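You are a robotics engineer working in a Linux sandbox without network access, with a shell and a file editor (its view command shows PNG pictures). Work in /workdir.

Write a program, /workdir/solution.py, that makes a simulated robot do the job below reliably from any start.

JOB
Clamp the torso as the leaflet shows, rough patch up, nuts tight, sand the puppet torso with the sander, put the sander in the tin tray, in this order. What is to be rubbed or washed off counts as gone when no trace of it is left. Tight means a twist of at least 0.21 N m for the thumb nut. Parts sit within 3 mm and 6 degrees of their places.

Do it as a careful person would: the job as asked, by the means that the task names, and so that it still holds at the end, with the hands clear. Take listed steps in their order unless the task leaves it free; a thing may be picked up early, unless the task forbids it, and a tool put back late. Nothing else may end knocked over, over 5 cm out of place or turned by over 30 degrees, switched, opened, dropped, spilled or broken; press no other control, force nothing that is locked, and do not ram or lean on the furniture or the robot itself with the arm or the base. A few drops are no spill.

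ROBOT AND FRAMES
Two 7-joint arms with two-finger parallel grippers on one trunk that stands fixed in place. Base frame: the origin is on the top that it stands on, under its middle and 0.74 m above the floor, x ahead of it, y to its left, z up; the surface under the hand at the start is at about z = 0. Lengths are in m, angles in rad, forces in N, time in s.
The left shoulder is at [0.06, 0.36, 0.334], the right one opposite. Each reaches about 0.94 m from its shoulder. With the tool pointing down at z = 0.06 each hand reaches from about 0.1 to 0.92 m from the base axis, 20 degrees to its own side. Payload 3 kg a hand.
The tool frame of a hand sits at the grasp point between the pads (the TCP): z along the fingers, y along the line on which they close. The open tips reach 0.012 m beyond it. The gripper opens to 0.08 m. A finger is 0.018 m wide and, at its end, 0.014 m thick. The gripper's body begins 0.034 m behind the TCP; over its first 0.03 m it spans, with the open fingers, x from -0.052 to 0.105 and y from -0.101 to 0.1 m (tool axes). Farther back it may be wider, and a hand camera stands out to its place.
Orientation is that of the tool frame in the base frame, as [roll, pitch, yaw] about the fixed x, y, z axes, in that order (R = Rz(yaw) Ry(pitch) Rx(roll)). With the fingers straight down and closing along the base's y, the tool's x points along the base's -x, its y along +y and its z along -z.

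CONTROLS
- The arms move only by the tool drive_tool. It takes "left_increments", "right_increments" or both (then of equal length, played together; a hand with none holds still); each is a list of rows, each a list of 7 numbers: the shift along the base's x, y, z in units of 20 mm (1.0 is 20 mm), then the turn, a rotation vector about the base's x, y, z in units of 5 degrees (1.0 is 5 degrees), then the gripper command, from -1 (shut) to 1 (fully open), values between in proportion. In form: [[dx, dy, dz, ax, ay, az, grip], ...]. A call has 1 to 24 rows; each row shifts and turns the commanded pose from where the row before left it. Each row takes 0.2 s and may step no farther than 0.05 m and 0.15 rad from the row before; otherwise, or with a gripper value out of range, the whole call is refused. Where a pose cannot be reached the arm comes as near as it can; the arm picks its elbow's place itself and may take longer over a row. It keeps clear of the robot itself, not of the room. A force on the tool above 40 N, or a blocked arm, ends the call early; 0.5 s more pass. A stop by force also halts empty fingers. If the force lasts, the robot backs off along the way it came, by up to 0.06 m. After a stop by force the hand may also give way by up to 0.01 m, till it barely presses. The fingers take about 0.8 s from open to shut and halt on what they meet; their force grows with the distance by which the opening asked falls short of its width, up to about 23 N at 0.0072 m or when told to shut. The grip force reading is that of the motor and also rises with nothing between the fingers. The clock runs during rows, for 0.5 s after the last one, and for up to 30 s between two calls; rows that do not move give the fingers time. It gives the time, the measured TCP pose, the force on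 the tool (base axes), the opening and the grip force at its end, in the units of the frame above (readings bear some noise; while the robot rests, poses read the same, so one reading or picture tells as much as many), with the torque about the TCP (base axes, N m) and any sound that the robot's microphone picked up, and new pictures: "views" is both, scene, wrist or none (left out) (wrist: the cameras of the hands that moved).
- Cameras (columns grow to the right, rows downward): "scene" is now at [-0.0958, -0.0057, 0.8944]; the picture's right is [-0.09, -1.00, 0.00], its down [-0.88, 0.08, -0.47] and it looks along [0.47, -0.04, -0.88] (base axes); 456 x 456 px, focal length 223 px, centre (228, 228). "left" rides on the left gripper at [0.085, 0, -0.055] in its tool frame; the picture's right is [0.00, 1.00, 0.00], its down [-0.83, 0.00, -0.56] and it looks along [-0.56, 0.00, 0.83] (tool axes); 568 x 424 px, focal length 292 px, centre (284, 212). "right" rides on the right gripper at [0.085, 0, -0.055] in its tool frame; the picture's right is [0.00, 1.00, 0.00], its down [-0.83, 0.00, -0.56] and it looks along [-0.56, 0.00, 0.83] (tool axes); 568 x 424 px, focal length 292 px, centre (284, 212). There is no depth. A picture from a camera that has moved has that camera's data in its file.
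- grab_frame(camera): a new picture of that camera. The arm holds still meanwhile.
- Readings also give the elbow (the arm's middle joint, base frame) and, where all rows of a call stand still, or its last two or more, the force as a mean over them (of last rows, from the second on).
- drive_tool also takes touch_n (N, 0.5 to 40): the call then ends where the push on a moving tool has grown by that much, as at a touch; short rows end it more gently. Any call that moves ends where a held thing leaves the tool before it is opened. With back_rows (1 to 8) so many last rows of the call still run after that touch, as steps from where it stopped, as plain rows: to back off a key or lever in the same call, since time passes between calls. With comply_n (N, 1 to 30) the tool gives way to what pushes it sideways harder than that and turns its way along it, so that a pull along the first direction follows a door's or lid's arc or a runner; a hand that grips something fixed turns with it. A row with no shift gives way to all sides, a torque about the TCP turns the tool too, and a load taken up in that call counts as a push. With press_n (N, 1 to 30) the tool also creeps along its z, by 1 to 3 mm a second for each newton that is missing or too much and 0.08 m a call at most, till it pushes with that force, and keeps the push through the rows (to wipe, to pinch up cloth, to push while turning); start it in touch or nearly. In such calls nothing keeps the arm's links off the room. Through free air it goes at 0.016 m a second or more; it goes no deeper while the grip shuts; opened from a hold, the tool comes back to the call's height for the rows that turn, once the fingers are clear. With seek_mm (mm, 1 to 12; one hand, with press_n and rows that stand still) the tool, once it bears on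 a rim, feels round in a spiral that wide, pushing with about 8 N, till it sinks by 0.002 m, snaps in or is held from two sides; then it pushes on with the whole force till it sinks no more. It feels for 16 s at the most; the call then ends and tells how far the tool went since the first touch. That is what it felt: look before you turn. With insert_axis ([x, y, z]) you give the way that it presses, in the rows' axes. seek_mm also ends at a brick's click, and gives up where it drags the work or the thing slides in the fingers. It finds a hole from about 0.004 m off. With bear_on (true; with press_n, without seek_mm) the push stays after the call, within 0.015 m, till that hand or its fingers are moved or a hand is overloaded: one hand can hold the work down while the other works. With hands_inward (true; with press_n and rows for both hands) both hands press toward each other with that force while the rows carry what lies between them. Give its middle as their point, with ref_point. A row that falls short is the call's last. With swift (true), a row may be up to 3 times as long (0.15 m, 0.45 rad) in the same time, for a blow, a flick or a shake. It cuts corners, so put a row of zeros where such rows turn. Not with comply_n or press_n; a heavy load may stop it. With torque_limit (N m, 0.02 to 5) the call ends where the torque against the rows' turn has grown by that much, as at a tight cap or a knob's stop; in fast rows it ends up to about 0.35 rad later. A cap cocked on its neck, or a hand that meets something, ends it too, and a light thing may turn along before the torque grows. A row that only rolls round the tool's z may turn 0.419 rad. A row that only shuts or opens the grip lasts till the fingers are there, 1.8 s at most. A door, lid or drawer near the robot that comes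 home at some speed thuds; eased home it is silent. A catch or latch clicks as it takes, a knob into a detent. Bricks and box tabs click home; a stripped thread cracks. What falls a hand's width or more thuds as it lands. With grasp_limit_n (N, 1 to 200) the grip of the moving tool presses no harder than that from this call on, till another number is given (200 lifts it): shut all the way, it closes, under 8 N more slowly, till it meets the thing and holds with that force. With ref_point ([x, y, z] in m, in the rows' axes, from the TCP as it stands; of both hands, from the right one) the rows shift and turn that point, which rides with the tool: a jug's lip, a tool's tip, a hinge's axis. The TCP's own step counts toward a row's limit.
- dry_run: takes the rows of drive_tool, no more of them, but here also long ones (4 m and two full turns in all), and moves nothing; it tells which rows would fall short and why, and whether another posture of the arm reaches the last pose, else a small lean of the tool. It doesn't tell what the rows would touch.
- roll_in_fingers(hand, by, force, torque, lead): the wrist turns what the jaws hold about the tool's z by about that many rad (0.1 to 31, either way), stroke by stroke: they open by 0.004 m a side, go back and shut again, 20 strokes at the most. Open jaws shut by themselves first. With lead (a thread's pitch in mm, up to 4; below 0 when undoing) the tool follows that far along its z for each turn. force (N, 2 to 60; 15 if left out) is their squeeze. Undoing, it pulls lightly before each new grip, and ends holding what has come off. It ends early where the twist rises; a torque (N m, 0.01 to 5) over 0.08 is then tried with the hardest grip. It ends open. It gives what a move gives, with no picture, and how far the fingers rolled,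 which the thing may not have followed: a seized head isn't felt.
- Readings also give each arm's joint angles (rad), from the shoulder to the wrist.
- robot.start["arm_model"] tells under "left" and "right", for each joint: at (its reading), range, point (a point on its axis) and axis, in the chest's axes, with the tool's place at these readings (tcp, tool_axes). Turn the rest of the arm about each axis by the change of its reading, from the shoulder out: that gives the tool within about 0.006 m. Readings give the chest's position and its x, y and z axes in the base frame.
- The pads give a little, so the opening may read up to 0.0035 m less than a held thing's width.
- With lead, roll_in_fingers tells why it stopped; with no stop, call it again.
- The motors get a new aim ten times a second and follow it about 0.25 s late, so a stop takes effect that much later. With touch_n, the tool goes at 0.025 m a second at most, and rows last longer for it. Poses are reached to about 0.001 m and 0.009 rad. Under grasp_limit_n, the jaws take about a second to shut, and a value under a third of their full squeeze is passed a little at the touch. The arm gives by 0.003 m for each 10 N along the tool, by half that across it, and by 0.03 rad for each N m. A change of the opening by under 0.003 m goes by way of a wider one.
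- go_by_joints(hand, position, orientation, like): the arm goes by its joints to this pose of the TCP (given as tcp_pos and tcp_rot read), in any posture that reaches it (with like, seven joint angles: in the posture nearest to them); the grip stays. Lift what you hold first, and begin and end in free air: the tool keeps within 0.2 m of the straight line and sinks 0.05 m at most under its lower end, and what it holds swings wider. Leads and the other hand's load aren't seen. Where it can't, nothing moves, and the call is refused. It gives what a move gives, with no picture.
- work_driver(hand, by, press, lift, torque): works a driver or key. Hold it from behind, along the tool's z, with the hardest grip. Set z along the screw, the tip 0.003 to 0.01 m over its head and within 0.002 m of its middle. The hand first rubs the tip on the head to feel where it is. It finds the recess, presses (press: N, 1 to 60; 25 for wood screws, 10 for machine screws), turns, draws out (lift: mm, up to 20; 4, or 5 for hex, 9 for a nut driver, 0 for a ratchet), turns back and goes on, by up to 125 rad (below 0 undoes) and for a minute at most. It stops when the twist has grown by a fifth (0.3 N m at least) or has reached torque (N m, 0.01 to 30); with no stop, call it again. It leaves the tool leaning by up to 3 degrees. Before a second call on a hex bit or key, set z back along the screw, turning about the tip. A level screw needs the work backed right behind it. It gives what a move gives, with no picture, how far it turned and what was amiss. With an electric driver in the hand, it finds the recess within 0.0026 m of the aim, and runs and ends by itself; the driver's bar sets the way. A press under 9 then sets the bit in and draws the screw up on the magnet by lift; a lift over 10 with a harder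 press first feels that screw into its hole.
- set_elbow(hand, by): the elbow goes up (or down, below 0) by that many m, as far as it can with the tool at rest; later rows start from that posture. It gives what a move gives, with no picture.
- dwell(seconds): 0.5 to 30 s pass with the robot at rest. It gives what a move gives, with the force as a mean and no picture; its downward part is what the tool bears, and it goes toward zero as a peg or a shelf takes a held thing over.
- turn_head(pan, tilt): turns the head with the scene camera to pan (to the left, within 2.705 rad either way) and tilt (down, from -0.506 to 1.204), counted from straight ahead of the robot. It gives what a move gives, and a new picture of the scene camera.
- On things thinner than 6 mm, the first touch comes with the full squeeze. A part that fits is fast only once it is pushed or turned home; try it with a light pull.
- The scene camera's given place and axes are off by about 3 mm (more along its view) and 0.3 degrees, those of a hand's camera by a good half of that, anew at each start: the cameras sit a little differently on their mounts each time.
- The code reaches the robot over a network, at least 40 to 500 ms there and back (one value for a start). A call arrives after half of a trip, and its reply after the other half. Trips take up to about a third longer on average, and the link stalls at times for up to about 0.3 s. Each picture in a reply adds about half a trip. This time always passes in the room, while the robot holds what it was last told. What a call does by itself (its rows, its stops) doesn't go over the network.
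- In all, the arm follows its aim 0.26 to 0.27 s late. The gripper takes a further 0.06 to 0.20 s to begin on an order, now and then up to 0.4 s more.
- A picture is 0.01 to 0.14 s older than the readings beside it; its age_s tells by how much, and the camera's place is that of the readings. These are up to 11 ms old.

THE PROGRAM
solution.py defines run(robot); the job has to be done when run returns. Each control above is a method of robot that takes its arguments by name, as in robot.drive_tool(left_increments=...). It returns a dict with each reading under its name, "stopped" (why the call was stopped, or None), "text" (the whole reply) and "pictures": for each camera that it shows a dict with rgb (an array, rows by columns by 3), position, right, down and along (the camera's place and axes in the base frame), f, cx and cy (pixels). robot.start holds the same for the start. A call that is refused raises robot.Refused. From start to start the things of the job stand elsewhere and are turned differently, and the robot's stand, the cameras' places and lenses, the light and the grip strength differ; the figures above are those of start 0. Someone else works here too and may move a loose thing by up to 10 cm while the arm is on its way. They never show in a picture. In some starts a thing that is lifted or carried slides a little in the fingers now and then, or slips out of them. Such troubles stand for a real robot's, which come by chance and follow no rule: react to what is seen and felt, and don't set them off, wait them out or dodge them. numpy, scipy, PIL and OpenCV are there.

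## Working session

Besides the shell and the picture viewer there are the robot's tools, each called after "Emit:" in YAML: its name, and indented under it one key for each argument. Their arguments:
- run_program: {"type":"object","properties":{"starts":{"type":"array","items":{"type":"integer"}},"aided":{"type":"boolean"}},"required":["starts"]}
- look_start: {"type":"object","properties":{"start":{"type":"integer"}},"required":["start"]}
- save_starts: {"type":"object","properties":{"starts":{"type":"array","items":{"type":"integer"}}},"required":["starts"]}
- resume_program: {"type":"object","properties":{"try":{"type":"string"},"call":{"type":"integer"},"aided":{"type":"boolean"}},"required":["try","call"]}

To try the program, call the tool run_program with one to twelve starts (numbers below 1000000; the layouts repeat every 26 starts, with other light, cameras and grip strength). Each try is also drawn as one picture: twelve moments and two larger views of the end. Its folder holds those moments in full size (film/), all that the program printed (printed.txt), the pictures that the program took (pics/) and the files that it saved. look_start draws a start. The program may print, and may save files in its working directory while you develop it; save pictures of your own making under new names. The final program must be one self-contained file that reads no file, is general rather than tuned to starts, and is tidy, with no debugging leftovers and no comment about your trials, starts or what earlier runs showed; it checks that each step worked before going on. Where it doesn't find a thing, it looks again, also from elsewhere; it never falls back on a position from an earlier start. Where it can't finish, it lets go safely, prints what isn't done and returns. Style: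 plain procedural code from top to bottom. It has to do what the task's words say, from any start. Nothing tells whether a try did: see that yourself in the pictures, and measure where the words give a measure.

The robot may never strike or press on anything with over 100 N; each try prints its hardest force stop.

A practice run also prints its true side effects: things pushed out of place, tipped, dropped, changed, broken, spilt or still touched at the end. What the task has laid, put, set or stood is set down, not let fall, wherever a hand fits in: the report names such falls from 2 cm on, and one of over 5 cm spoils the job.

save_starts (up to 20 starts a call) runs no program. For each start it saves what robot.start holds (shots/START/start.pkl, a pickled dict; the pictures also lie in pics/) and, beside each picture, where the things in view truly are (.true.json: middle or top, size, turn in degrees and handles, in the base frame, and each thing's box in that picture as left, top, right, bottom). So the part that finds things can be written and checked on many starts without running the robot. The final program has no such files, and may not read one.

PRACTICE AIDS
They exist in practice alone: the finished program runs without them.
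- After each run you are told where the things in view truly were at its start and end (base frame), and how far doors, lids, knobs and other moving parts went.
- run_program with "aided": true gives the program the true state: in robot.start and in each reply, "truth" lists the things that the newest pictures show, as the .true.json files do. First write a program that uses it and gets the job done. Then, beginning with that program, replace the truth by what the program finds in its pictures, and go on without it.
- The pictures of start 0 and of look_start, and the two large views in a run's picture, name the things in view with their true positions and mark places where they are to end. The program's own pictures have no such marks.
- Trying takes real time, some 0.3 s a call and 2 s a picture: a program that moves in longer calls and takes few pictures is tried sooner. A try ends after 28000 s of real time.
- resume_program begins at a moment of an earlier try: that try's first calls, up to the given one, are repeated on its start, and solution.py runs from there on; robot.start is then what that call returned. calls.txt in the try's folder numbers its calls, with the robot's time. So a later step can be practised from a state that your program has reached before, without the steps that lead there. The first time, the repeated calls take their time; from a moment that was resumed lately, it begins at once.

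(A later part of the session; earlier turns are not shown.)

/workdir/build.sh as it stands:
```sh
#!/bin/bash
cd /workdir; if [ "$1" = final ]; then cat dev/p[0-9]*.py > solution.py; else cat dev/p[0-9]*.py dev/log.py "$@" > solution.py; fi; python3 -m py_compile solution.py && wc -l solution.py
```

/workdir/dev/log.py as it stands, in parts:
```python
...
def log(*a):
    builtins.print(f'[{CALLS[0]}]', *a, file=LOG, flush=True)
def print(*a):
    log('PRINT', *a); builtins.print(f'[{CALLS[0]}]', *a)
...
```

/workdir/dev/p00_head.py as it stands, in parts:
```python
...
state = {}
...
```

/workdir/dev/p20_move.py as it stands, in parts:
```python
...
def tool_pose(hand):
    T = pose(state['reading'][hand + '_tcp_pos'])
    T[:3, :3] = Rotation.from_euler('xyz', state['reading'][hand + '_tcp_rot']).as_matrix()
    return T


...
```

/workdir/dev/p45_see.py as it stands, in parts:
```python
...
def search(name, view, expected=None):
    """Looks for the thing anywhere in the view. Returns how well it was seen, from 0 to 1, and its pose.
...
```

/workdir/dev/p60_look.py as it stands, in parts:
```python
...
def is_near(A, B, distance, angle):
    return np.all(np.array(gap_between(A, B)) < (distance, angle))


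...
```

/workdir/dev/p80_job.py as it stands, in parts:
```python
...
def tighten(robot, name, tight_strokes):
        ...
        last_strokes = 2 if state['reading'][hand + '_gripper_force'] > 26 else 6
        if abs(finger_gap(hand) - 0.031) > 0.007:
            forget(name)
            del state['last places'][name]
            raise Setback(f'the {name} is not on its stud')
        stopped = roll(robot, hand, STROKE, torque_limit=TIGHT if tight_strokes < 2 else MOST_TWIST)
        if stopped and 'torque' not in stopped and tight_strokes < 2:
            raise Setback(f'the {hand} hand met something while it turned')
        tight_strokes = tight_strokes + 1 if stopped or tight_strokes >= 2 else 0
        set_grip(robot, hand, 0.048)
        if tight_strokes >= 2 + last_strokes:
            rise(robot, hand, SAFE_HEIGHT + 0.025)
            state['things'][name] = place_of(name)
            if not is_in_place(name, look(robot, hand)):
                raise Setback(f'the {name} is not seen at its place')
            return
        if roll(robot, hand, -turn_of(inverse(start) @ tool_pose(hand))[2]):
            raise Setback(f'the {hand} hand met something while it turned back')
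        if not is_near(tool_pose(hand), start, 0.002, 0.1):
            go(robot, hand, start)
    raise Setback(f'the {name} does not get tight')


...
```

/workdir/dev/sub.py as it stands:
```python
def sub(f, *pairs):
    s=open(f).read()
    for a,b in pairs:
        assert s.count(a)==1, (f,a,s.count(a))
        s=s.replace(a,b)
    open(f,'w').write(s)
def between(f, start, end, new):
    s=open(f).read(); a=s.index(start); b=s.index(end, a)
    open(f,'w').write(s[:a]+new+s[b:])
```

View /workdir/v/a.png

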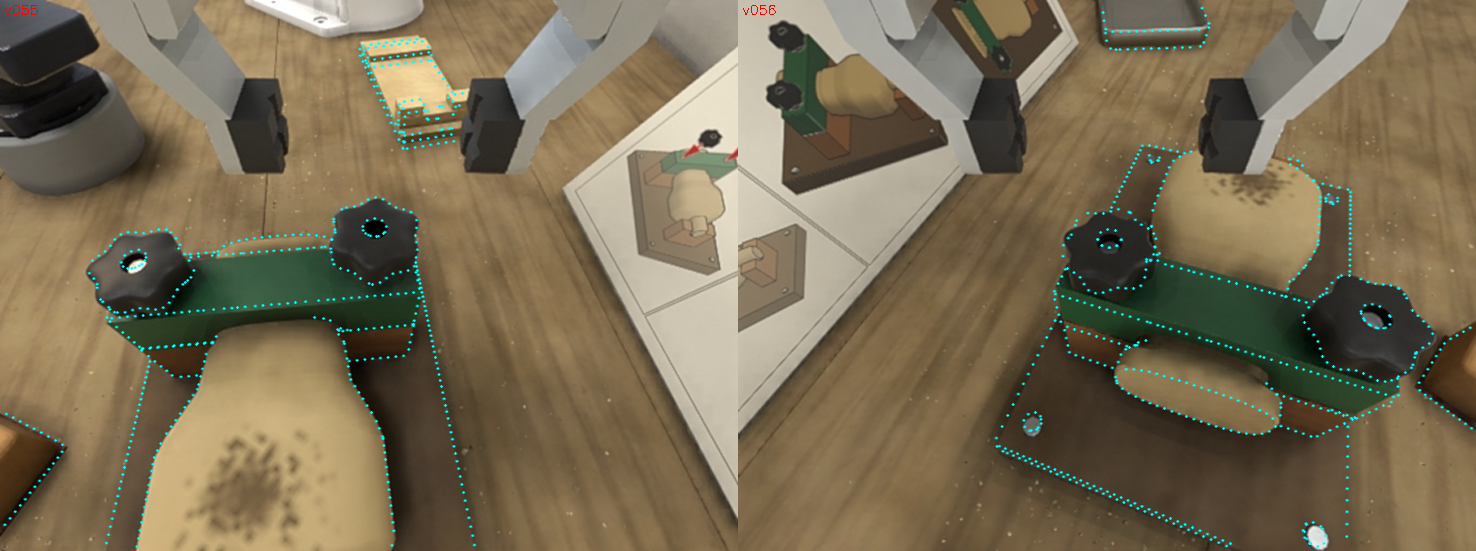

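```bash
cd /workdir && sed -i 's/^rows=\[\]/rows=[]; share=1/' /tmp/side.py && python3 /tmp/side.py 059 060 063 064 066 071; cat > /tmp/side2.py <<'E'
import re,sys,glob,numpy as np
np.set_printoptions(precision=1,suppress=True,linewidth=200)
X=[]
for d in sorted(sum((glob.glob(f'runs/{n}_start*') for n in sys.argv[1:]),[])):
    try: L=open(d+'/log.txt').read().split('\n')
    except OSError: continue
    vec=lambda s: np.array([float(x) for x in s.split()])
    cur=[]; start=None
    for l in L+['refit_jig']:
        if 'refit_jig' in l:
            if len(cur)>5: c=np.array(cur); X.append(np.r_[c.mean(0),c.std(0)])
            cur=[]
        m=re.search(r"go_by \w +\[(.*?)\]",l)
        if m and not cur: start=vec(m[1])
        m=re.search(r"'torque_limit': 0.25\} \[(.*?)\] F \[(.*?)\]",l)
        if m and 'stopped' not in l: cur.append(np.r_[(vec(m[1])-start)[:2],vec(m[2])[:2]])
X=np.array(X); D=X[:,:2].ravel(); F=X[:,2:4].ravel()
print(len(X),'N per mm',np.polyfit(D,F,1),'corr',np.corrcoef(D,F)[0,1].round(2),'stroke noise',X[:,4:].mean(0),'|d| pct',np.percentile(np.hypot(*X[:,:2].T),[50,90,100]))
E
python3 /tmp/side2.py 059 060 063 064 066 071
```

```text
104 [ 3.2  5.4  7.9  9.6 13.2 18.3] [0.68   0.7709 0.81   0.9   ]
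0 3 6 strokes 16 stops 0
3 6 55 strokes 135 stops 4
6 9 29 strokes 95 stops 1
9 30 14 strokes 32 stops 2
runs/059_start47 [197]  1 11.0 0
runs/059_start50 [207]  1 10.0 0
runs/060_start51 [299]  0.86 9.0 0
runs/060_start51 [402]  0.76 10.0 0
runs/060_start53 [365]  0.86 11.2 0
runs/060_start54 [320]  0.79 10.5 0
runs/060_start57 [186]  0.9 13.3 0
runs/063_start64 [412]  0.9 13.4 0
runs/063_start70 [292]  0.94 9.7 0
runs/064_start80 [320]  0.79 9.4 0
runs/064_start81 [356]  0.93 9.2 0
runs/064_start82 [412]  0.77 15.0 0
runs/071_start205 [372]  0.71 18.3 2
runs/071_start209 [437]  0.8 11.8 0
104 N per mm [3.4 0.2] corr 0.97 stroke noise [0.2 0.2 1.6 1.6] |d| pct [1.4 2.8 5.7]
```

```bash
cd /workdir && python3 - <<'E'
exec(open('dev/sub.py').read())
sub('dev/p80_job.py',
('''        tight_strokes = tight_strokes + 1 if stopped or tight_strokes >= 2 else 0
''','''        tight_strokes = tight_strokes + 1 if stopped or tight_strokes >= 2 else 0
        if not tight_strokes:
            start[:2, 3] += (tool_pose(hand) - start)[:2, 3] / 3  # a running nut draws the hand towards its axis
'''),
('''        if not is_near(tool_pose(hand), start, 0.002, 0.1):''','''        if not is_near(state['aim'][hand], start, 0.0006, 0.1):'''))
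E
./build.sh; rm -rf /tmp/dev_backup_ctx8b; cp -r dev /tmp/dev_backup_ctx8b
```

```text
1874 solution.py
```

Emit:
run_program:
  starts: [205,85,86,87,88,89,90,91,92,93,94,95]
  aided: true

```text
start 205: the program ran to its end; ended at 1195 s after 575 calls; force stops 0; side effects: none; picture: runs/072_start205/film.png
truly, at the start (base frame, m): waist cradle middle [0.155, 0.06, 0.017], turned 126.0 degrees; puppet torso middle [0.158, 0.177, 0.028], turned 17.0 degrees; clamp bar middle [0.285, -0.311, 0.013], turned -42.0 degrees; thumb nut middle [0.375, -0.251, 0.009], turned 122.0 degrees; thumb nut middle [0.347, -0.435, 0.009], turned -36.0 degrees; sander middle [0.158, -0.175, 0.016], turned -80.0 degrees; jig tray top [0.598, -0.297, 0.004], turned -31.0 degrees; leaflet middle [0.551, 0.029, 0.133], turned -55.0 degrees; tin tray middle [0.598, -0.297, 0.009], turned -31.0 degrees
truly, at the end (base frame, m): waist cradle middle [0.26, -0.055, 0.035], turned 126.0 degrees; puppet torso middle [0.289, -0.095, 0.052], turned -54.0 degrees; clamp bar middle [0.26, -0.055, 0.065], turned -54.0 degrees; thumb nut middle [0.294, -0.03, 0.086], turned 79.0 degrees; thumb nut middle [0.225, -0.079, 0.086], turned -87.0 degrees; sander middle [0.599, -0.295, 0.02], turned 29.0 degrees; jig tray top [0.598, -0.297, 0.004], turned -31.0 degrees
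[575] The torso is clamped and sanded, and the sander is in the tray.

start 85: the program ran to its end; ended at 1138 s after 539 calls; force stops 0; side effects: none; picture: runs/072_start85/film.png
truly, at the start (base frame, m): waist cradle middle [0.142, -0.086, 0.017], turned 8.0 degrees; puppet torso middle [0.114, 0.169, 0.031], turned -90.0 degrees; sander middle [0.411, -0.255, 0.016], turned -67.0 degrees; jig tray top [0.486, -0.397, 0.004], turned -23.0 degrees; leaflet middle [0.539, 0.044, 0.133], turned -53.0 degrees; tin tray middle [0.486, -0.397, 0.009], turned -23.0 degrees
truly, at the end (base frame, m): waist cradle middle [0.26, -0.055, 0.035], turned -54.0 degrees; puppet torso middle [0.289, -0.095, 0.052], turned -54.0 degrees; clamp bar middle [0.26, -0.055, 0.065], turned 126.0 degrees; thumb nut middle [0.294, -0.03, 0.086], turned 30.0 degrees; thumb nut middle [0.225, -0.079, 0.086], turned -149.0 degrees; sander middle [0.488, -0.396, 0.02], turned 158.0 degrees; jig tray top [0.486, -0.397, 0.004], turned -23.0 degrees
[539] The torso is clamped and sanded, and the sander is in the tray.

start 86: the program ran to its end; ended at 1091 s after 613 calls; force stops 0; side effects: none; picture: runs/072_start86/film.png
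truly, at the start (base frame, m): waist cradle middle [0.268, 0.01, 0.017], turned 152.0 degrees; puppet torso middle [0.574, 0.123, 0.024], turned 112.0 degrees; clamp bar middle [0.245, -0.368, 0.013], turned -40.0 degrees; sander middle [0.34, -0.429, 0.016], turned -20.0 degrees; jig tray top [0.41, -0.57, 0.004], turned -86.0 degrees; leaflet middle [0.625, -0.272, 0.133], turned -99.0 degrees; torso rest middle [0.519, 0.047, 0.014], turned -84.0 degrees; tin tray middle [0.41, -0.57, 0.009], turned -86.0 degrees
truly, at the end (base frame, m): waist cradle middle [0.357, -0.152, 0.035], turned -99.0 degrees; puppet torso middle [0.349, -0.202, 0.052], turned -100.0 degrees; clamp bar middle [0.358, -0.152, 0.065], turned 81.0 degrees; thumb nut middle [0.315, -0.145, 0.086], turned 78.0 degrees; thumb nut middle [0.398, -0.159, 0.086], turned -72.0 degrees; sander middle [0.411, -0.571, 0.02], turned 124.0 degrees; jig tray top [0.41, -0.57, 0.004], turned -86.0 degrees
[613] The torso is clamped and sanded, and the sander is in the tray.

start 87: the program ran to its end; ended at 810 s after 461 calls; force stops 0; side effects: none; picture: runs/072_start87/film.png
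truly, at the start (base frame, m): waist cradle middle [0.384, 0.132, 0.017], turned 45.0 degrees; puppet torso middle [0.504, 0.254, 0.032], turned -91.0 degrees; clamp bar middle [0.292, -0.247, 0.013], turned 57.0 degrees; thumb nut middle [0.13, -0.081, 0.009], turned -151.0 degrees; thumb nut middle [0.226, -0.377, 0.009], turned 154.0 degrees; sander middle [0.431, -0.257, 0.016], turned -29.0 degrees; jig tray top [0.42, -0.409, 0.004], turned -138.0 degrees; leaflet middle [0.625, -0.13, 0.133], turned -99.0 degrees; torso rest middle [0.517, 0.235, 0.014], turned -81.0 degrees; tin tray middle [0.42, -0.409, 0.009], turned -138.0 degrees
truly, at the end (base frame, m): waist cradle middle [0.357, -0.01, 0.035], turned 81.0 degrees; puppet torso middle [0.349, -0.06, 0.052], turned -99.0 degrees; clamp bar middle [0.356, -0.011, 0.065], turned 81.0 degrees; thumb nut middle [0.315, -0.004, 0.086], turned -104.0 degrees; thumb nut middle [0.398, -0.017, 0.086], turned 30.0 degrees; sander middle [0.419, -0.409, 0.02], turned -78.0 degrees; jig tray top [0.42, -0.409, 0.004], turned -138.0 degrees
[461] The torso is clamped and sanded, and the sander is in the tray.

start 88: the program ran to its end; ended at 919 s after 494 calls; force stops 0; side effects: none; picture: runs/072_start88/film.png
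truly, at the start (base frame, m): waist cradle middle [0.205, 0.12, 0.017], turned 55.0 degrees; puppet torso middle [0.481, 0.306, 0.031], turned -92.0 degrees; clamp bar middle [0.161, -0.215, 0.013], turned -8.0 degrees; thumb nut middle [0.236, -0.104, 0.009], turned 134.0 degrees; thumb nut middle [0.179, 0.025, 0.009], turned -7.0 degrees; sander middle [0.403, -0.19, 0.016], turned 1.0 degrees; jig tray top [0.337, -0.329, 0.004], turned -52.0 degrees; torso rest middle [0.481, 0.307, 0.014], turned -92.0 degrees; leaflet middle [0.625, -0.059, 0.133], turned -99.0 degrees
truly, at the end (base frame, m): waist cradle middle [0.356, 0.061, 0.035], turned 81.0 degrees; puppet torso middle [0.349, 0.012, 0.052], turned -99.0 degrees; clamp bar middle [0.357, 0.061, 0.065], turned -99.0 degrees; thumb nut middle [0.315, 0.067, 0.086], turned 140.0 degrees; thumb nut middle [0.398, 0.054, 0.086], turned -71.0 degrees; sander middle [0.336, -0.327, 0.02], turned -22.0 degrees; jig tray top [0.337, -0.329, 0.004], turned -52.0 degrees
[494] The torso is clamped and sanded, and the sander is in the tray.

start 89: the program ran to its end; ended at 852 s after 500 calls; force stops 0; side effects: none; picture: runs/072_start89/film.png
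truly, at the start (base frame, m): waist cradle middle [0.199, 0.041, 0.017], turned -6.0 degrees; puppet torso middle [0.477, 0.324, 0.024], turned 132.0 degrees; clamp bar middle [0.319, -0.18, 0.013], turned 120.0 degrees; thumb nut middle [0.104, -0.143, 0.009], turned 83.0 degrees; thumb nut middle [0.22, -0.122, 0.009], turned -153.0 degrees; sander middle [0.444, -0.182, 0.016], turned 2.0 degrees; jig tray top [0.423, -0.372, 0.004], turned -85.0 degrees; leaflet middle [0.625, -0.06, 0.133], turned -99.0 degrees; torso rest middle [0.534, 0.28, 0.014], turned -115.0 degrees; tin tray middle [0.423, -0.372, 0.009], turned -85.0 degrees
truly, at the end (base frame, m): waist cradle middle [0.357, 0.061, 0.035], turned 81.0 degrees; puppet torso middle [0.349, 0.012, 0.052], turned -99.0 degrees; clamp bar middle [0.357, 0.06, 0.065], turned 81.0 degrees; thumb nut middle [0.315, 0.067, 0.086], turned -13.0 degrees; thumb nut middle [0.398, 0.054, 0.086], turned -176.0 degrees; sander middle [0.423, -0.373, 0.02], turned -55.0 degrees; jig tray top [0.423, -0.372, 0.004], turned -85.0 degrees
[428] Setback in "sand the rough patch": the sander slipped out of the fingers
[500] The torso is clamped and sanded, and the sander is in the tray.

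start 90: the program ran to its end; ended at 1016 s after 571 calls; force stops 0; side effects: none; picture: runs/072_start90/film.png
truly, at the start (base frame, m): waist cradle middle [0.193, 0.025, 0.017], turned -51.0 degrees; puppet torso middle [0.202, 0.238, 0.032], turned 5.0 degrees; clamp bar middle [0.383, -0.278, 0.013], turned -2.0 degrees; sander middle [0.472, -0.15, 0.016], turned 36.0 degrees; jig tray top [0.582, -0.295, 0.004], turned -80.0 degrees; leaflet middle [0.534, 0.05, 0.133], turned -54.0 degrees; tin tray middle [0.582, -0.295, 0.009], turned -80.0 degrees; torso rest middle [0.212, 0.22, 0.014], turned -28.0 degrees
truly, at the end (base frame, m): waist cradle middle [0.26, -0.055, 0.035], turned -54.0 degrees; puppet torso middle [0.289, -0.096, 0.052], turned -54.0 degrees; clamp bar middle [0.259, -0.055, 0.065], turned -54.0 degrees; thumb nut middle [0.225, -0.079, 0.086], turned -28.0 degrees; thumb nut middle [0.294, -0.03, 0.086], turned 138.0 degrees; sander middle [0.58, -0.292, 0.02], turned 11.0 degrees; jig tray top [0.582, -0.295, 0.004], turned -80.0 degrees
[571] The torso is clamped and sanded, and the sander is in the tray.

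start 91: the program ran to its end; ended at 888 s after 525 calls; force stops 0; side effects: none; picture: runs/072_start91/film.png
truly, at the start (base frame, m): waist cradle middle [0.3, 0.072, 0.017], turned 162.0 degrees; puppet torso middle [0.459, 0.264, 0.029], turned 119.0 degrees; clamp bar middle [0.281, -0.345, 0.013], turned -87.0 degrees; thumb nut middle [0.223, -0.065, 0.009], turned -40.0 degrees; thumb nut middle [0.173, -0.234, 0.009], turned -40.0 degrees; sander middle [0.411, -0.363, 0.016], turned -28.0 degrees; jig tray top [0.335, -0.503, 0.004], turned 177.0 degrees; leaflet middle [0.625, -0.201, 0.133], turned -99.0 degrees; torso rest middle [0.477, 0.175, 0.014], turned -95.0 degrees
truly, at the end (base frame, m): puppet torso middle [0.349, -0.13, 0.052], turned -99.0 degrees; clamp bar middle [0.357, -0.081, 0.065], turned -99.0 degrees; thumb nut middle [0.315, -0.074, 0.086], turned -72.0 degrees; thumb nut middle [0.398, -0.088, 0.086], turned -159.0 degrees; sander middle [0.334, -0.503, 0.02], turned -123.0 degrees; jig tray top [0.335, -0.503, 0.004], turned 177.0 degrees
[525] The torso is clamped and sanded, and the sander is in the tray.

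start 92: the program ran to its end; ended at 979 s after 521 calls; force stops 0; side effects: none; picture: runs/072_start92/film.png
truly, at the start (base frame, m): waist cradle middle [0.137, 0.099, 0.017], turned -143.0 degrees; puppet torso middle [0.502, 0.31, 0.026], turned 70.0 degrees; clamp bar middle [0.107, -0.142, 0.013], turned -168.0 degrees; thumb nut middle [0.004, -0.192, 0.009], turned 140.0 degrees; thumb nut middle [0.175, -0.242, 0.009], turned 95.0 degrees; sander middle [0.248, -0.205, 0.016], turned 175.0 degrees; jig tray top [0.321, -0.371, 0.004], turned -87.0 degrees; leaflet middle [0.554, -0.06, 0.133], turned -99.0 degrees; torso rest middle [0.434, 0.257, 0.014], turned -99.0 degrees
truly, at the end (base frame, m): waist cradle middle [0.286, 0.06, 0.035], turned -99.0 degrees; puppet torso middle [0.278, 0.01, 0.052], turned -99.0 degrees; clamp bar middle [0.286, 0.06, 0.065], turned 81.0 degrees; thumb nut middle [0.328, 0.054, 0.086], turned 19.0 degrees; thumb nut middle [0.245, 0.067, 0.086], turned 108.0 degrees; sander middle [0.323, -0.371, 0.02], turned 154.0 degrees; jig tray top [0.321, -0.371, 0.004], turned -87.0 degrees
[153] Setback in "screw the first nut on": the hand met something on its way down to the first nut
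[520] The torso is clamped and sanded, and the sander is in the tray.

start 93: the program ran to its end; ended at 935 s after 528 calls; force stops 1, the hardest at 40 N; side effects: none; picture: runs/072_start93/film.png
truly, at the start (base frame, m): waist cradle middle [0.16, 0.083, 0.017], turned 107.0 degrees; puppet torso middle [0.59, 0.379, 0.025], turned -22.0 degrees; clamp bar middle [0.188, -0.262, 0.013], turned 150.0 degrees; thumb nut middle [0.179, -0.011, 0.009], turned 30.0 degrees; thumb nut middle [0.216, -0.086, 0.009], turned 143.0 degrees; sander middle [0.438, -0.212, 0.016], turned 12.0 degrees; jig tray top [0.347, -0.303, 0.004], turned -131.0 degrees; leaflet middle [0.625, -0.06, 0.133], turned -99.0 degrees; torso rest middle [0.521, 0.303, 0.014], turned -126.0 degrees; tin tray middle [0.347, -0.303, 0.009], turned -131.0 degrees
truly, at the end (base frame, m): waist cradle middle [0.356, 0.06, 0.035], turned 81.0 degrees; puppet torso middle [0.349, 0.012, 0.052], turned -99.0 degrees; clamp bar middle [0.356, 0.061, 0.065], turned -99.0 degrees; thumb nut middle [0.398, 0.054, 0.086], turned 19.0 degrees; thumb nut middle [0.315, 0.067, 0.086], turned 137.0 degrees; sander middle [0.348, -0.304, 0.02], turned 139.0 degrees; jig tray top [0.347, -0.303, 0.004], turned -131.0 degrees
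[527] The torso is clamped and sanded, and the sander is in the tray.

start 94: the program ran to its end; ended at 1078 s after 653 calls; force stops 0; side effects: none; picture: runs/072_start94/film.png
truly, at the start (base frame, m): waist cradle middle [0.319, 0.099, 0.017], turned 62.0 degrees; puppet torso middle [0.475, 0.139, 0.031], turned -100.0 degrees; clamp bar middle [0.203, -0.103, 0.013], turned 31.0 degrees; thumb nut middle [0.336, -0.288, 0.009], turned 65.0 degrees; thumb nut middle [0.224, -0.315, 0.009], turned 84.0 degrees; sander middle [0.43, -0.357, 0.016], turned 6.0 degrees; jig tray top [0.266, -0.48, 0.004], turned -16.0 degrees; leaflet middle [0.625, -0.201, 0.133], turned -99.0 degrees; torso rest middle [0.475, 0.14, 0.014], turned -100.0 degrees; tin tray middle [0.266, -0.48, 0.009], turned -16.0 degrees
truly, at the end (base frame, m): waist cradle middle [0.357, -0.081, 0.035], turned 81.0 degrees; puppet torso middle [0.349, -0.131, 0.052], turned -99.0 degrees; clamp bar middle [0.356, -0.081, 0.065], turned 81.0 degrees; thumb nut middle [0.398, -0.088, 0.086], turned 139.0 degrees; thumb nut middle [0.315, -0.074, 0.086], turned -39.0 degrees; sander middle [0.267, -0.48, 0.02], turned -17.0 degrees
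[536] Setback in "put the sander in the tray": the place to set it down is not free
[568] Setback in "put the sander in the tray": the place to set it down is not free
[603] Setback in "put the sander in the tray": the place to set it down is not free
[652] The torso is clamped and sanded, and the sander is in the tray.

start 95: the program ran to its end; ended at 900 s after 499 calls; force stops 0; side effects: none; picture: runs/072_start95/film.png
truly, at the start (base frame, m): waist cradle middle [0.129, -0.006, 0.017], turned 105.0 degrees; puppet torso middle [0.219, 0.233, 0.024], turned 89.0 degrees; clamp bar middle [0.365, -0.292, 0.013], turned 157.0 degrees; thumb nut middle [0.541, -0.306, 0.009], turned -107.0 degrees; thumb nut middle [0.282, -0.259, 0.009], turned -33.0 degrees; sander middle [0.461, -0.242, 0.016], turned 86.0 degrees; jig tray top [0.512, -0.412, 0.004], turned 100.0 degrees; leaflet middle [0.533, 0.047, 0.133], turned -52.0 degrees; tin tray middle [0.512, -0.412, 0.009], turned 100.0 degrees; torso rest middle [0.173, 0.187, 0.014], turned -63.0 degrees
truly, at the end (base frame, m): waist cradle middle [0.26, -0.055, 0.035], turned 126.0 degrees; puppet torso middle [0.289, -0.096, 0.052], turned -54.0 degrees; clamp bar middle [0.26, -0.055, 0.065], turned 125.0 degrees; thumb nut middle [0.294, -0.03, 0.086], turned -78.0 degrees; thumb nut middle [0.225, -0.079, 0.086], turned 4.0 degrees; sander middle [0.513, -0.415, 0.02], turned 11.0 degrees; jig tray top [0.512, -0.412, 0.004], turned 100.0 degrees
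[499] The torso is clamped and sanded, and the sander is in the tray.
```

```bash
cd /workdir && python3 /tmp/side.py 072; grep -n "NEAR\|SWING\|HIGH\|passed its" runs/072_*/log.txt | cut -c1-200; echo; awk -F'[][]' '$2>=500' runs/072_start94/log.txt | grep -v " lie \|best_grasp.*n=2 " | cut -c1-230 | head -120; echo; awk -F'[][]' '$2>=135 && $2<=175' runs/072_start92/log.txt | grep -v " lie " | cut -c1-200 | head -40
```

```text
24 [2.2 3.1 3.7 4.1 4.5 4.9] [0.66   0.7428 0.789  0.895 ]
0 3 11 strokes 27 stops 0
3 6 13 strokes 38 stops 0
6 9 0 strokes 0 stops 0
9 30 0 strokes 0 stops 0
runs/072_start85/log.txt:118:[135] SWING right [-1.7 -5.4 -1.7 -0.2 -9.   3.7  6.2] [-0.5 -3.2 -6.7 28.9 -0.4  8.6  5.8] 106
runs/072_start87/log.txt:399:[404] NEAR right drive_tool 12
runs/072_start87/log.txt:401:[405] NEAR right go_by_joints 12
runs/072_start87/log.txt:403:[406] NEAR right drive_tool 12
runs/072_start92/log.txt:276:[296] SWING left [ 8.7  2.5 -8.5 -2.8 -2.3 -2.6  3.4] [ 13.7   6.2   0.7  22.6 -11.3  -2.1   5.5] 307
runs/072_start92/log.txt:281:[300] SWING left [-9.  -3.1  8.7  3.2  1.8  2.8 -3.3] [ 5.5  3.8  8.8 25.4 -9.1  0.3  2.2] 362
runs/072_start93/log.txt:395:[403]   drive l {'torque_limit': 0.7} [315.1  66.5  95.3] F [ 2.2 -1.3  0. ] gap 30.8 tq 0.06 grip 28.5 [19.0, 137.0] stopped in row 6 (left hand): the force on the tool p

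[503] v069 left
[503] load sander True 51 1.0 moved [ 3.6 -0.3 -0.1] r[-0.3 -2.  -0.4] err [1.  1.8 0.6] yaw -37/143.0 tilt 2/1
[504]   go_by l  [348.6  95.2  44.5] F [-0.4 -0.5 -0.6] gap 40.4  
[505]   drive l {'touch_n': 3} [348.4  95.5  21.4] F [-1.  -0.9  0.7] gap 40.4 stopped in row 10 (left hand): TOUCH 
[506]   drive l  [348.4  95.5  21.4] F [-0.2  0.2  0.1] gap 54.4  
[507]   drive l  [348.8  96.1 140.3] F [ 0.1 -0.6  0.4] gap 54.4  
[507] best_grasp sander n=8 cost 3.7 right
[516]   drive r  [326.8  68.1 146. ] F [-0.2 -0.8  0.8] gap 59.5  
[518] v070 right
[518] search sander 0.88 [348.9  95.6   0. ] r[  0.    0.  -36.9] err [-0.1 -1.4 -0.2] yaw -37/143.0 tilt 0/0
[519]   go_by r  [340.7  84.4  66. ] F [-0.2  0.2  0. ] gap 59.5  
[521] v071 right
[522]   drive r {'touch_n': 6} [348.3  94.6  20. ] F [-0.5 -0.1  0.4] gap 59.5  
[523]   go_by r  [348.6  95.3  20.2] F [ 0.4 -0.6 -0.6] gap 59.5  
[524]   drive r  [349.1  95.   21.2] F [ 0.1 -0.6  0.7] gap 40.4  
[525]   drive r  [325.8  66.8 140.9] F [ 0.4 -0.1 -1. ] gap 40.4  
[527] v072 right
[527] load sander True 2 1.0 moved [ 0.  -0.6  0.4] r[-0.5 -0.6  0.3] err [-0.3 -1.1 -0.1] yaw -37/143.0 tilt 1/0
[534] v073 right
[534] load sander True 51 0.95 moved [-3.7 -0.1 -0.9] r[0.7 3.6 0. ] err [-1.6 -1.4  1.7] yaw 163/-17.0 tilt 4/1
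[534] search tray 0.68 [ 271.5 -465.1    0. ] r[  0.    0.  -16.3] err [ 5.5 14.9 -0. ] yaw -16/-16.0 tilt 0/0
[535]   go_by r  [ 273.9 -461.6   48.5] F [ 0.3 -0.2 -1. ] gap 40.4  UNLIKE [ 0.6  0.4 -0.4  2.7  2.4 -0.2 -0.5] [ 0.4  0.  -0.5  2.8  2.6 -0.5 -0.8]
[536]   drive r {'touch_n': 3} [ 273.5 -461.6   40.8] F [0.7 0.  1.1] gap 40.4 stopped in row 5 (right hand): TOUCH 
[536] PRINT Setback in "put the sander in the tray": the place to set it down is not free
[537]   drive r  [ 274.5 -464.2  143.5] F [-0.3  0.3  0.1] gap 40.4  
[543] v074 right
[543] load sander True 51 1.0 moved [3.9 0.4 0.5] r[-0.6 -2.9 -0.3] err [-0.9 -1.8 -0.3] yaw -37/142.0 tilt 3/3
[544]   go_by r  [326.5  83.9  46.1] F [-0.8  0.   0.3] gap 40.4  
[545]   drive r {'touch_n': 3} [325.3  82.9  21.2] F [ 0.4 -0.3  0.8] gap 40.4 stopped in row 11 (right hand): TOUCH 
[546]   drive r  [325.3  82.9  21.2] F [ 0.5 -0.6 -0.6] gap 54.2  
[547]   drive r  [327.9  83.  137.6] F [0.  0.1 0.7] gap 54.2  
[547] best_grasp sander n=8 cost 3.7 right
[549]   drive r  [302.6  53.2 146. ] F [ 0.3 -0.2  0.8] gap 59.3  
[551] v075 right
[551] search sander 0.86 [325.7  82.9   0. ] r[  0.   0. -38.] err [-0.3 -1.1 -0.3] yaw -38/142.0 tilt 0/0
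[552]   go_by r  [317.6  71.3  66.5] F [-0.5  0.7  0.8] gap 59.3  
[554] v076 right
[555]   drive r {'touch_n': 6} [325.8  81.7  20.7] F [ 0.1  0.8 -0.7] gap 59.3  
[556]   go_by r  [325.7  81.6  20.7] F [ 0.6 -0.2 -0.7] gap 59.3  
[557]   drive r  [326.1  82.6  20.8] F [-0.8 -0.7  0.2] gap 40.4  
[558]   drive r  [301.9  53.2 140.6] F [-0.7  0.8  0. ] gap 40.4  
[560] v077 right
[560] load sander True 2 1.0 moved [ 0.  -0.3 -0.5] r[-0.5 -0.2 -0.1] err [-1.  -1.3 -0. ] yaw -38/142.0 tilt 0/0
[566] v078 right
[566] load sander True 51 0.95 moved [-3.6  0.  -0. ] r[0.4 3.2 0.2] err [-0.4 -1.1  1.2] yaw 164/-16.0 tilt 3/1
[566] search tray 0.7 [ 272.  -463.9    0. ] r[  0.    0.  -16.6] err [ 6.  16.1 -0. ] yaw -17/-16.0 tilt 0/0
[567]   go_by r  [ 273.3 -460.3   47.7] F [ 0.2  0.3 -0.5] gap 40.4  UNLIKE [ 0.6  0.4 -0.5  2.7  2.5 -0.2 -0.5] [ 0.5  0.  -0.5  2.7  2.6 -0.5 -0.8]
[568]   drive r {'touch_n': 3} [ 273.  -460.7   40.2] F [ 0.4  1.3 -0.2] gap 40.4 stopped in row 5 (right hand): TOUCH 
[568] PRINT Setback in "put the sander in the tray": the place to set it down is not free
[569]   drive r  [ 272.2 -460.5  144.7] F [ 0.7 -0.7  0.9] gap 40.4  
[577] v079 right
[577] load sander True 51 1.0 moved [1.6 0.4 1.5] r[ 0.1 -2.9 -0.3] err [-0.5 -0.4 -0.1] yaw 135/-45.0 tilt 3/2
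[578]   go_by r  [204.7  35.2  46.1] F [ 0.1 -0.2 -0.7] gap 40.4  
[579]   drive r {'touch_n': 3} [204.8  34.9  20.9] F [0.8 0.5 0.9] gap 40.4 stopped in row 11 (right hand): TOUCH 
[580]   drive r  [203.7  35.2  20.7] F [ 0.   0.7 -0.3] gap 54.6  
[581]   drive r  [204.4  33.1 140.4] F [-0.4 -0.5 -0.7] gap 54.6  
[581] best_grasp sander n=8 cost 3.6 right
[583]   drive r  [230.8  60.4 145.8] F [0.  0.4 0.3] gap 59.6  
[585] v080 right
[585] search sander 0.84 [201.7  31.7   0. ] r[  0.    0.  135.1] err [-2.3 -2.3 -0.3] yaw 135/-45.0 tilt 0/0
[586]   go_by r  [211.7  42.   65.9] F [ 0.   0.  -0.2] gap 59.6  
[588] v081 right
[589]   drive r {'touch_n': 6} [199.6  30.7  20.8] F [-0.6 -0.2  0.1] gap 59.6  
[590]   go_by r  [201.   31.4  20.8] F [-0.8  0.7  0.6] gap 59.6  
[591]   drive r  [201.   31.2  20.5] F [0.4 0.2 0.7] gap 40.5  
[592]   drive r  [227.6  56.7 142. ] F [ 0.6  0.5 -0.2] gap 40.5  
[594] v082 right
[594] load sander True 51 1.0 moved [ 3.3 -0.1 -0.7] r[ 0.3 -0.8  0. ] err [-0.8 -0.4 -0.5] yaw 135/-45.0 tilt 1/0
[601] v083 right
[601] load sander True 51 1.0 moved [ 0.6 -0.1 -0.5] r[-0.1  0.6  0.1] err [0.2 0.1 0.2] yaw 163/-17.0 tilt 1/1
[601] search tray 0.66 [ 271.9 -464.2    0. ] r[  0.    0.  163.6] err [ 5.9 15.8  0. ] yaw 164/-16.0 tilt 0/0
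[602]   go_by r  [ 271.5 -467.1   48.9] F [ 0.4 -0.4  0. ] gap 40.5  UNLIKE [ 0.5  0.4 -0.4  2.8  2.4 -0.2 -0.4] [ 0.6  0.  -0.7  2.7  2.6 -0.5 -0.8]
[603]   drive r {'touch_n': 3} [ 270.5 -467.4   38.6] F [-0.7  0.2  1.7] gap 40.5 stopped in row 5 (right hand): TOUCH 
[603] PRINT Setback in "put the sander in the tray": the place to set it down is not free
[604]   drive r  [ 270.2 -467.1  143.9] F [-0.2 -0.3 -0.3] gap 40.5  
[611] v084 right
[611] load sander True 51 1.0 moved [ 0.9 -0.5  0.2] r[-0.3 -1.  -0.2] err [-0.1 -0.5 -0.9] yaw -26/154.0 tilt 1/1
[612]   go_by r  [326.1  91.6  46.1] F [-0.6  0.  -0.2] gap 40.5  
[613]   drive r {'touch_n': 3} [326.5  92.   21.5] F [-0.5 -0.1  0.3] gap 40.5 stopped in row 10 (right hand): TOUCH 
[614]   drive r  [326.6  92.   21.5] F [-0.1 -0.3 -0.1] gap 54.6  
[615]   drive r  [323.7  90.8 141.3] F [ 0.2  0.2 -1.3] gap 54.6  
[615] best_grasp sander n=8 cost 3.8 right
[617]   drive r  [307.8  52.2 146.7] F [-0.2 -0.4 -0.5] gap 59.4  
[619] v085 right
[619] search sander 0.91 [324.4  87.2   0. ] r[  0.    0.  -26.2] err [-0.6 -0.8 -0.3] yaw -26/154.0 tilt 0/0
[620]   go_by r  [317.5  75.   66. ] F [-1.3  0.7 -0.3] gap 59.4  
[622] v086 right
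[623]   drive r {'touch_n': 6} [323.4  87.5  22.4] F [ 0.2 -0.1 -0.4] gap 59.4  
[624]   go_by r  [324.1  87.   20.9] F [-0.8 -0.3  0.6] gap 59.4  
[625]   drive r  [324.1  86.9  21. ] F [0.7 0.7 0.4] gap 40.3  
[626]   drive r  [307.8  54.6 141.3] F [-1.7 -0.1 -0.5] gap 40.3  
[628] v087 right
[628] load sander True 2 1.0 moved [ 0.2  0.2 -0.8] r[-0.5 -0.3 -0.3] err [-1.3 -1.3  0.6] yaw -26/154.0 tilt 0/0
[634] v088 right
[634] load sander True 51 1.0 moved [-2.4 -0.7  1.6] r[ 0.5 -0.6  0.4] err [-0.6 -0.8 -1. ] yaw 163/-17.0 tilt 1/0
[634] search tray 0.61 [ 266.7 -482.1    0. ] r[  0.    0.  163.7] err [ 0.7 -2.1  0. ] yaw 164/-16.0 tilt 0/0
[637] v089 right
[637] load sander True 51 1.0 moved [-1.2  0.2 -1.7] r[-0.1  4.  -0.2] err [-1.1 -1.2  1.7] yaw 164/-16.0 tilt 4/1
[638]   go_by r  [ 268.3 -478.7   47.6] F [-0.1 -0.3 -1. ] gap 40.3  UNLIKE [ 0.5  0.4 -0.5  2.7  2.4 -0.2 -0.4] [ 0.4  0.  -0.5  2.7  2.6 -0.5 -0.9]
[639]   drive r {'touch_n': 3} [ 267.9 -478.3   26.4] F [-0.1  0.6  0.6] gap 40.3 stopped in row 10 (right hand): TOUCH 
[640]   drive r  [ 268.8 -478.8   26.3] F [ 0.3 -0.1  0.6] gap 54.3  
[641]   drive r  [ 268.7 -479.2  137.8] F [-0.3  0.7  0.6] gap 54.3  
[643] v090 right
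[643] search sander 0.82 [ 266.9 -480.3    4. ] r[  0.    0.  -16.7] err [-0.1 -0.3 -0.2] yaw -17/-17.0 tilt 0/0
[643] ===== check the torso again t 1064.0 cpu 104
[649] v091 right
[649] refit_jig [0.83, 0.83] [ 349.3 -126.4    0. ] r[ -0.   -0.  -99.4]
[649] centred 0.91 [ 4.8 -0.1 52.3] r[ 0.  -0.1  0.2] err [-0.6 -0.1  0.3] yaw -99/-99.0 tilt 0/0
[649] ===== take the hands clear t 1071.7 cpu 105
[652] PRINT The torso is clamped and sanded, and the sander is in the tray.

[135] v028 left
[135] load bar True 2 0.99 moved [ 0.1 -0.3  0.5] r[ 0.4 -0.1  0.1] err [ 0.  -1.4 -0.4] yaw -99/81.0 tilt 0/0
[135] refit_jig [0.77, 0.77] [278.9  14.9   0. ] r[ -0.   -0.  -98.8]
[137]   go_by l  [320.2  54.4 121.4] F [ 0.6 -1.  -0.6] gap 25.2  
[139] v029 left
[139] load bar True 2 1.0 moved [-0.4  0.1 -0.1] r[-0.   0.1 -0. ] err [ 0.3 -0.7 -1. ] yaw -99/81.0 tilt 0/1
[139] refit_jig [0.79, 0.79] [279.2  15.    0. ] r[ -0.   -0.  -98.9]
[140]   drive l {'touch_n': 4} [320.2  54.9  78.2] F [ 0.4 -0.7  1.7] gap 25.2 stopped in row 16 (left hand): TOUCH 
[141]   drive l  [320.3  54.9  78.2] F [-0.5  0.1  0.7] gap 38.9  
[142]   drive l  [318.9  54.8 141.1] F [ 0.  -0.6 -0.4] gap 38.9  
[144] v030 left
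[144] refit_jig [0.77, 0.77] [279.1  15.2   0. ] r[ -0.  -0. -99.]
[144] check bar True 0.77 0.98 [-44.8   0.   51.9] r[-1.5  0.4  0.1] err [ 0.4 -0.7 -0.1] yaw -99/81.0 tilt 2/0
[144] ===== screw the first nut on t 231.8 cpu 26
[144] best_grasp first nut n=6 cost inf left
[144] best_grasp first nut n=2500 cost 3.0 left
[147]   drive l  [ 190.7 -191.8  140.1] F [ 0.9 -0.5  0. ] gap 52.1  
[149] v031 left
[149] search first nut 0.98 [ 175.1 -242.7    0. ] r[  -0.    -0.  -174.7] err [ 0.1 -0.7 -0.5] yaw -175/95.0 tilt 0/0
[150]   go_by l  [ 179.5 -224.2   60.4] F [ 0.1  0.6 -0.4] gap 52.1  
[152] v032 left
[153]   drive l {'touch_n': 6} [ 176.6 -241.9   19.8] F [0.7 0.7 1.2] gap 52.1 stopped in row 10 (left hand): TOUCH 
[153] PRINT Setback in "screw the first nut on": the hand met something on its way down to the first nut
[154]   drive l  [ 188.5 -187.9  145.8] F [ 0.  -0.1  0.3] gap 52.1  
[154] best_grasp first nut n=6 cost inf left
[154] best_grasp first nut n=2500 cost 4.0 left
[157]   drive l  [ 203.7 -236.8  140.2] F [0.3 0.  0.6] gap 50.2  
[159] v033 left
[159] search first nut 0.98 [ 175.6 -242.7    0. ] r[0. 0. 5.] err [ 0.6 -0.7 -0.5] yaw 5/95.0 tilt 0/0
[160]   go_by l  [ 186.4 -240.9   59.6] F [-0.7 -0.4  0.3] gap 50.2  
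[162] v034 left
[163]   drive l {'touch_n': 6} [ 176.6 -242.9   14.5] F [ 0.2  0.2 -0.3] gap 50.2  
[164]   go_by l  [ 175.5 -242.6   14.9] F [-1.   0.2 -0.1] gap 50.2  
[165]   drive l  [ 175.6 -242.7   14.9] F [-0.8 -1.3  0.1] gap 30.8  
[166]   drive l  [ 202.5 -238.4  135.3] F [ 0.9  0.2 -0.6] gap 30.8  
[168] v035 left
[168] load first nut True 15 0.94 moved [0. 0. 0.] r[-0.  0.  0.] err [ 0.6  0.4 -0.3] yaw 131/94.0 tilt 0/0
[168] best_grasp first nut n=6 cost 1.4 left
[168] best_grasp first nut n=6 cost 1.4 left
[168] best_grasp first nut n=6 cost 1.5 right
```

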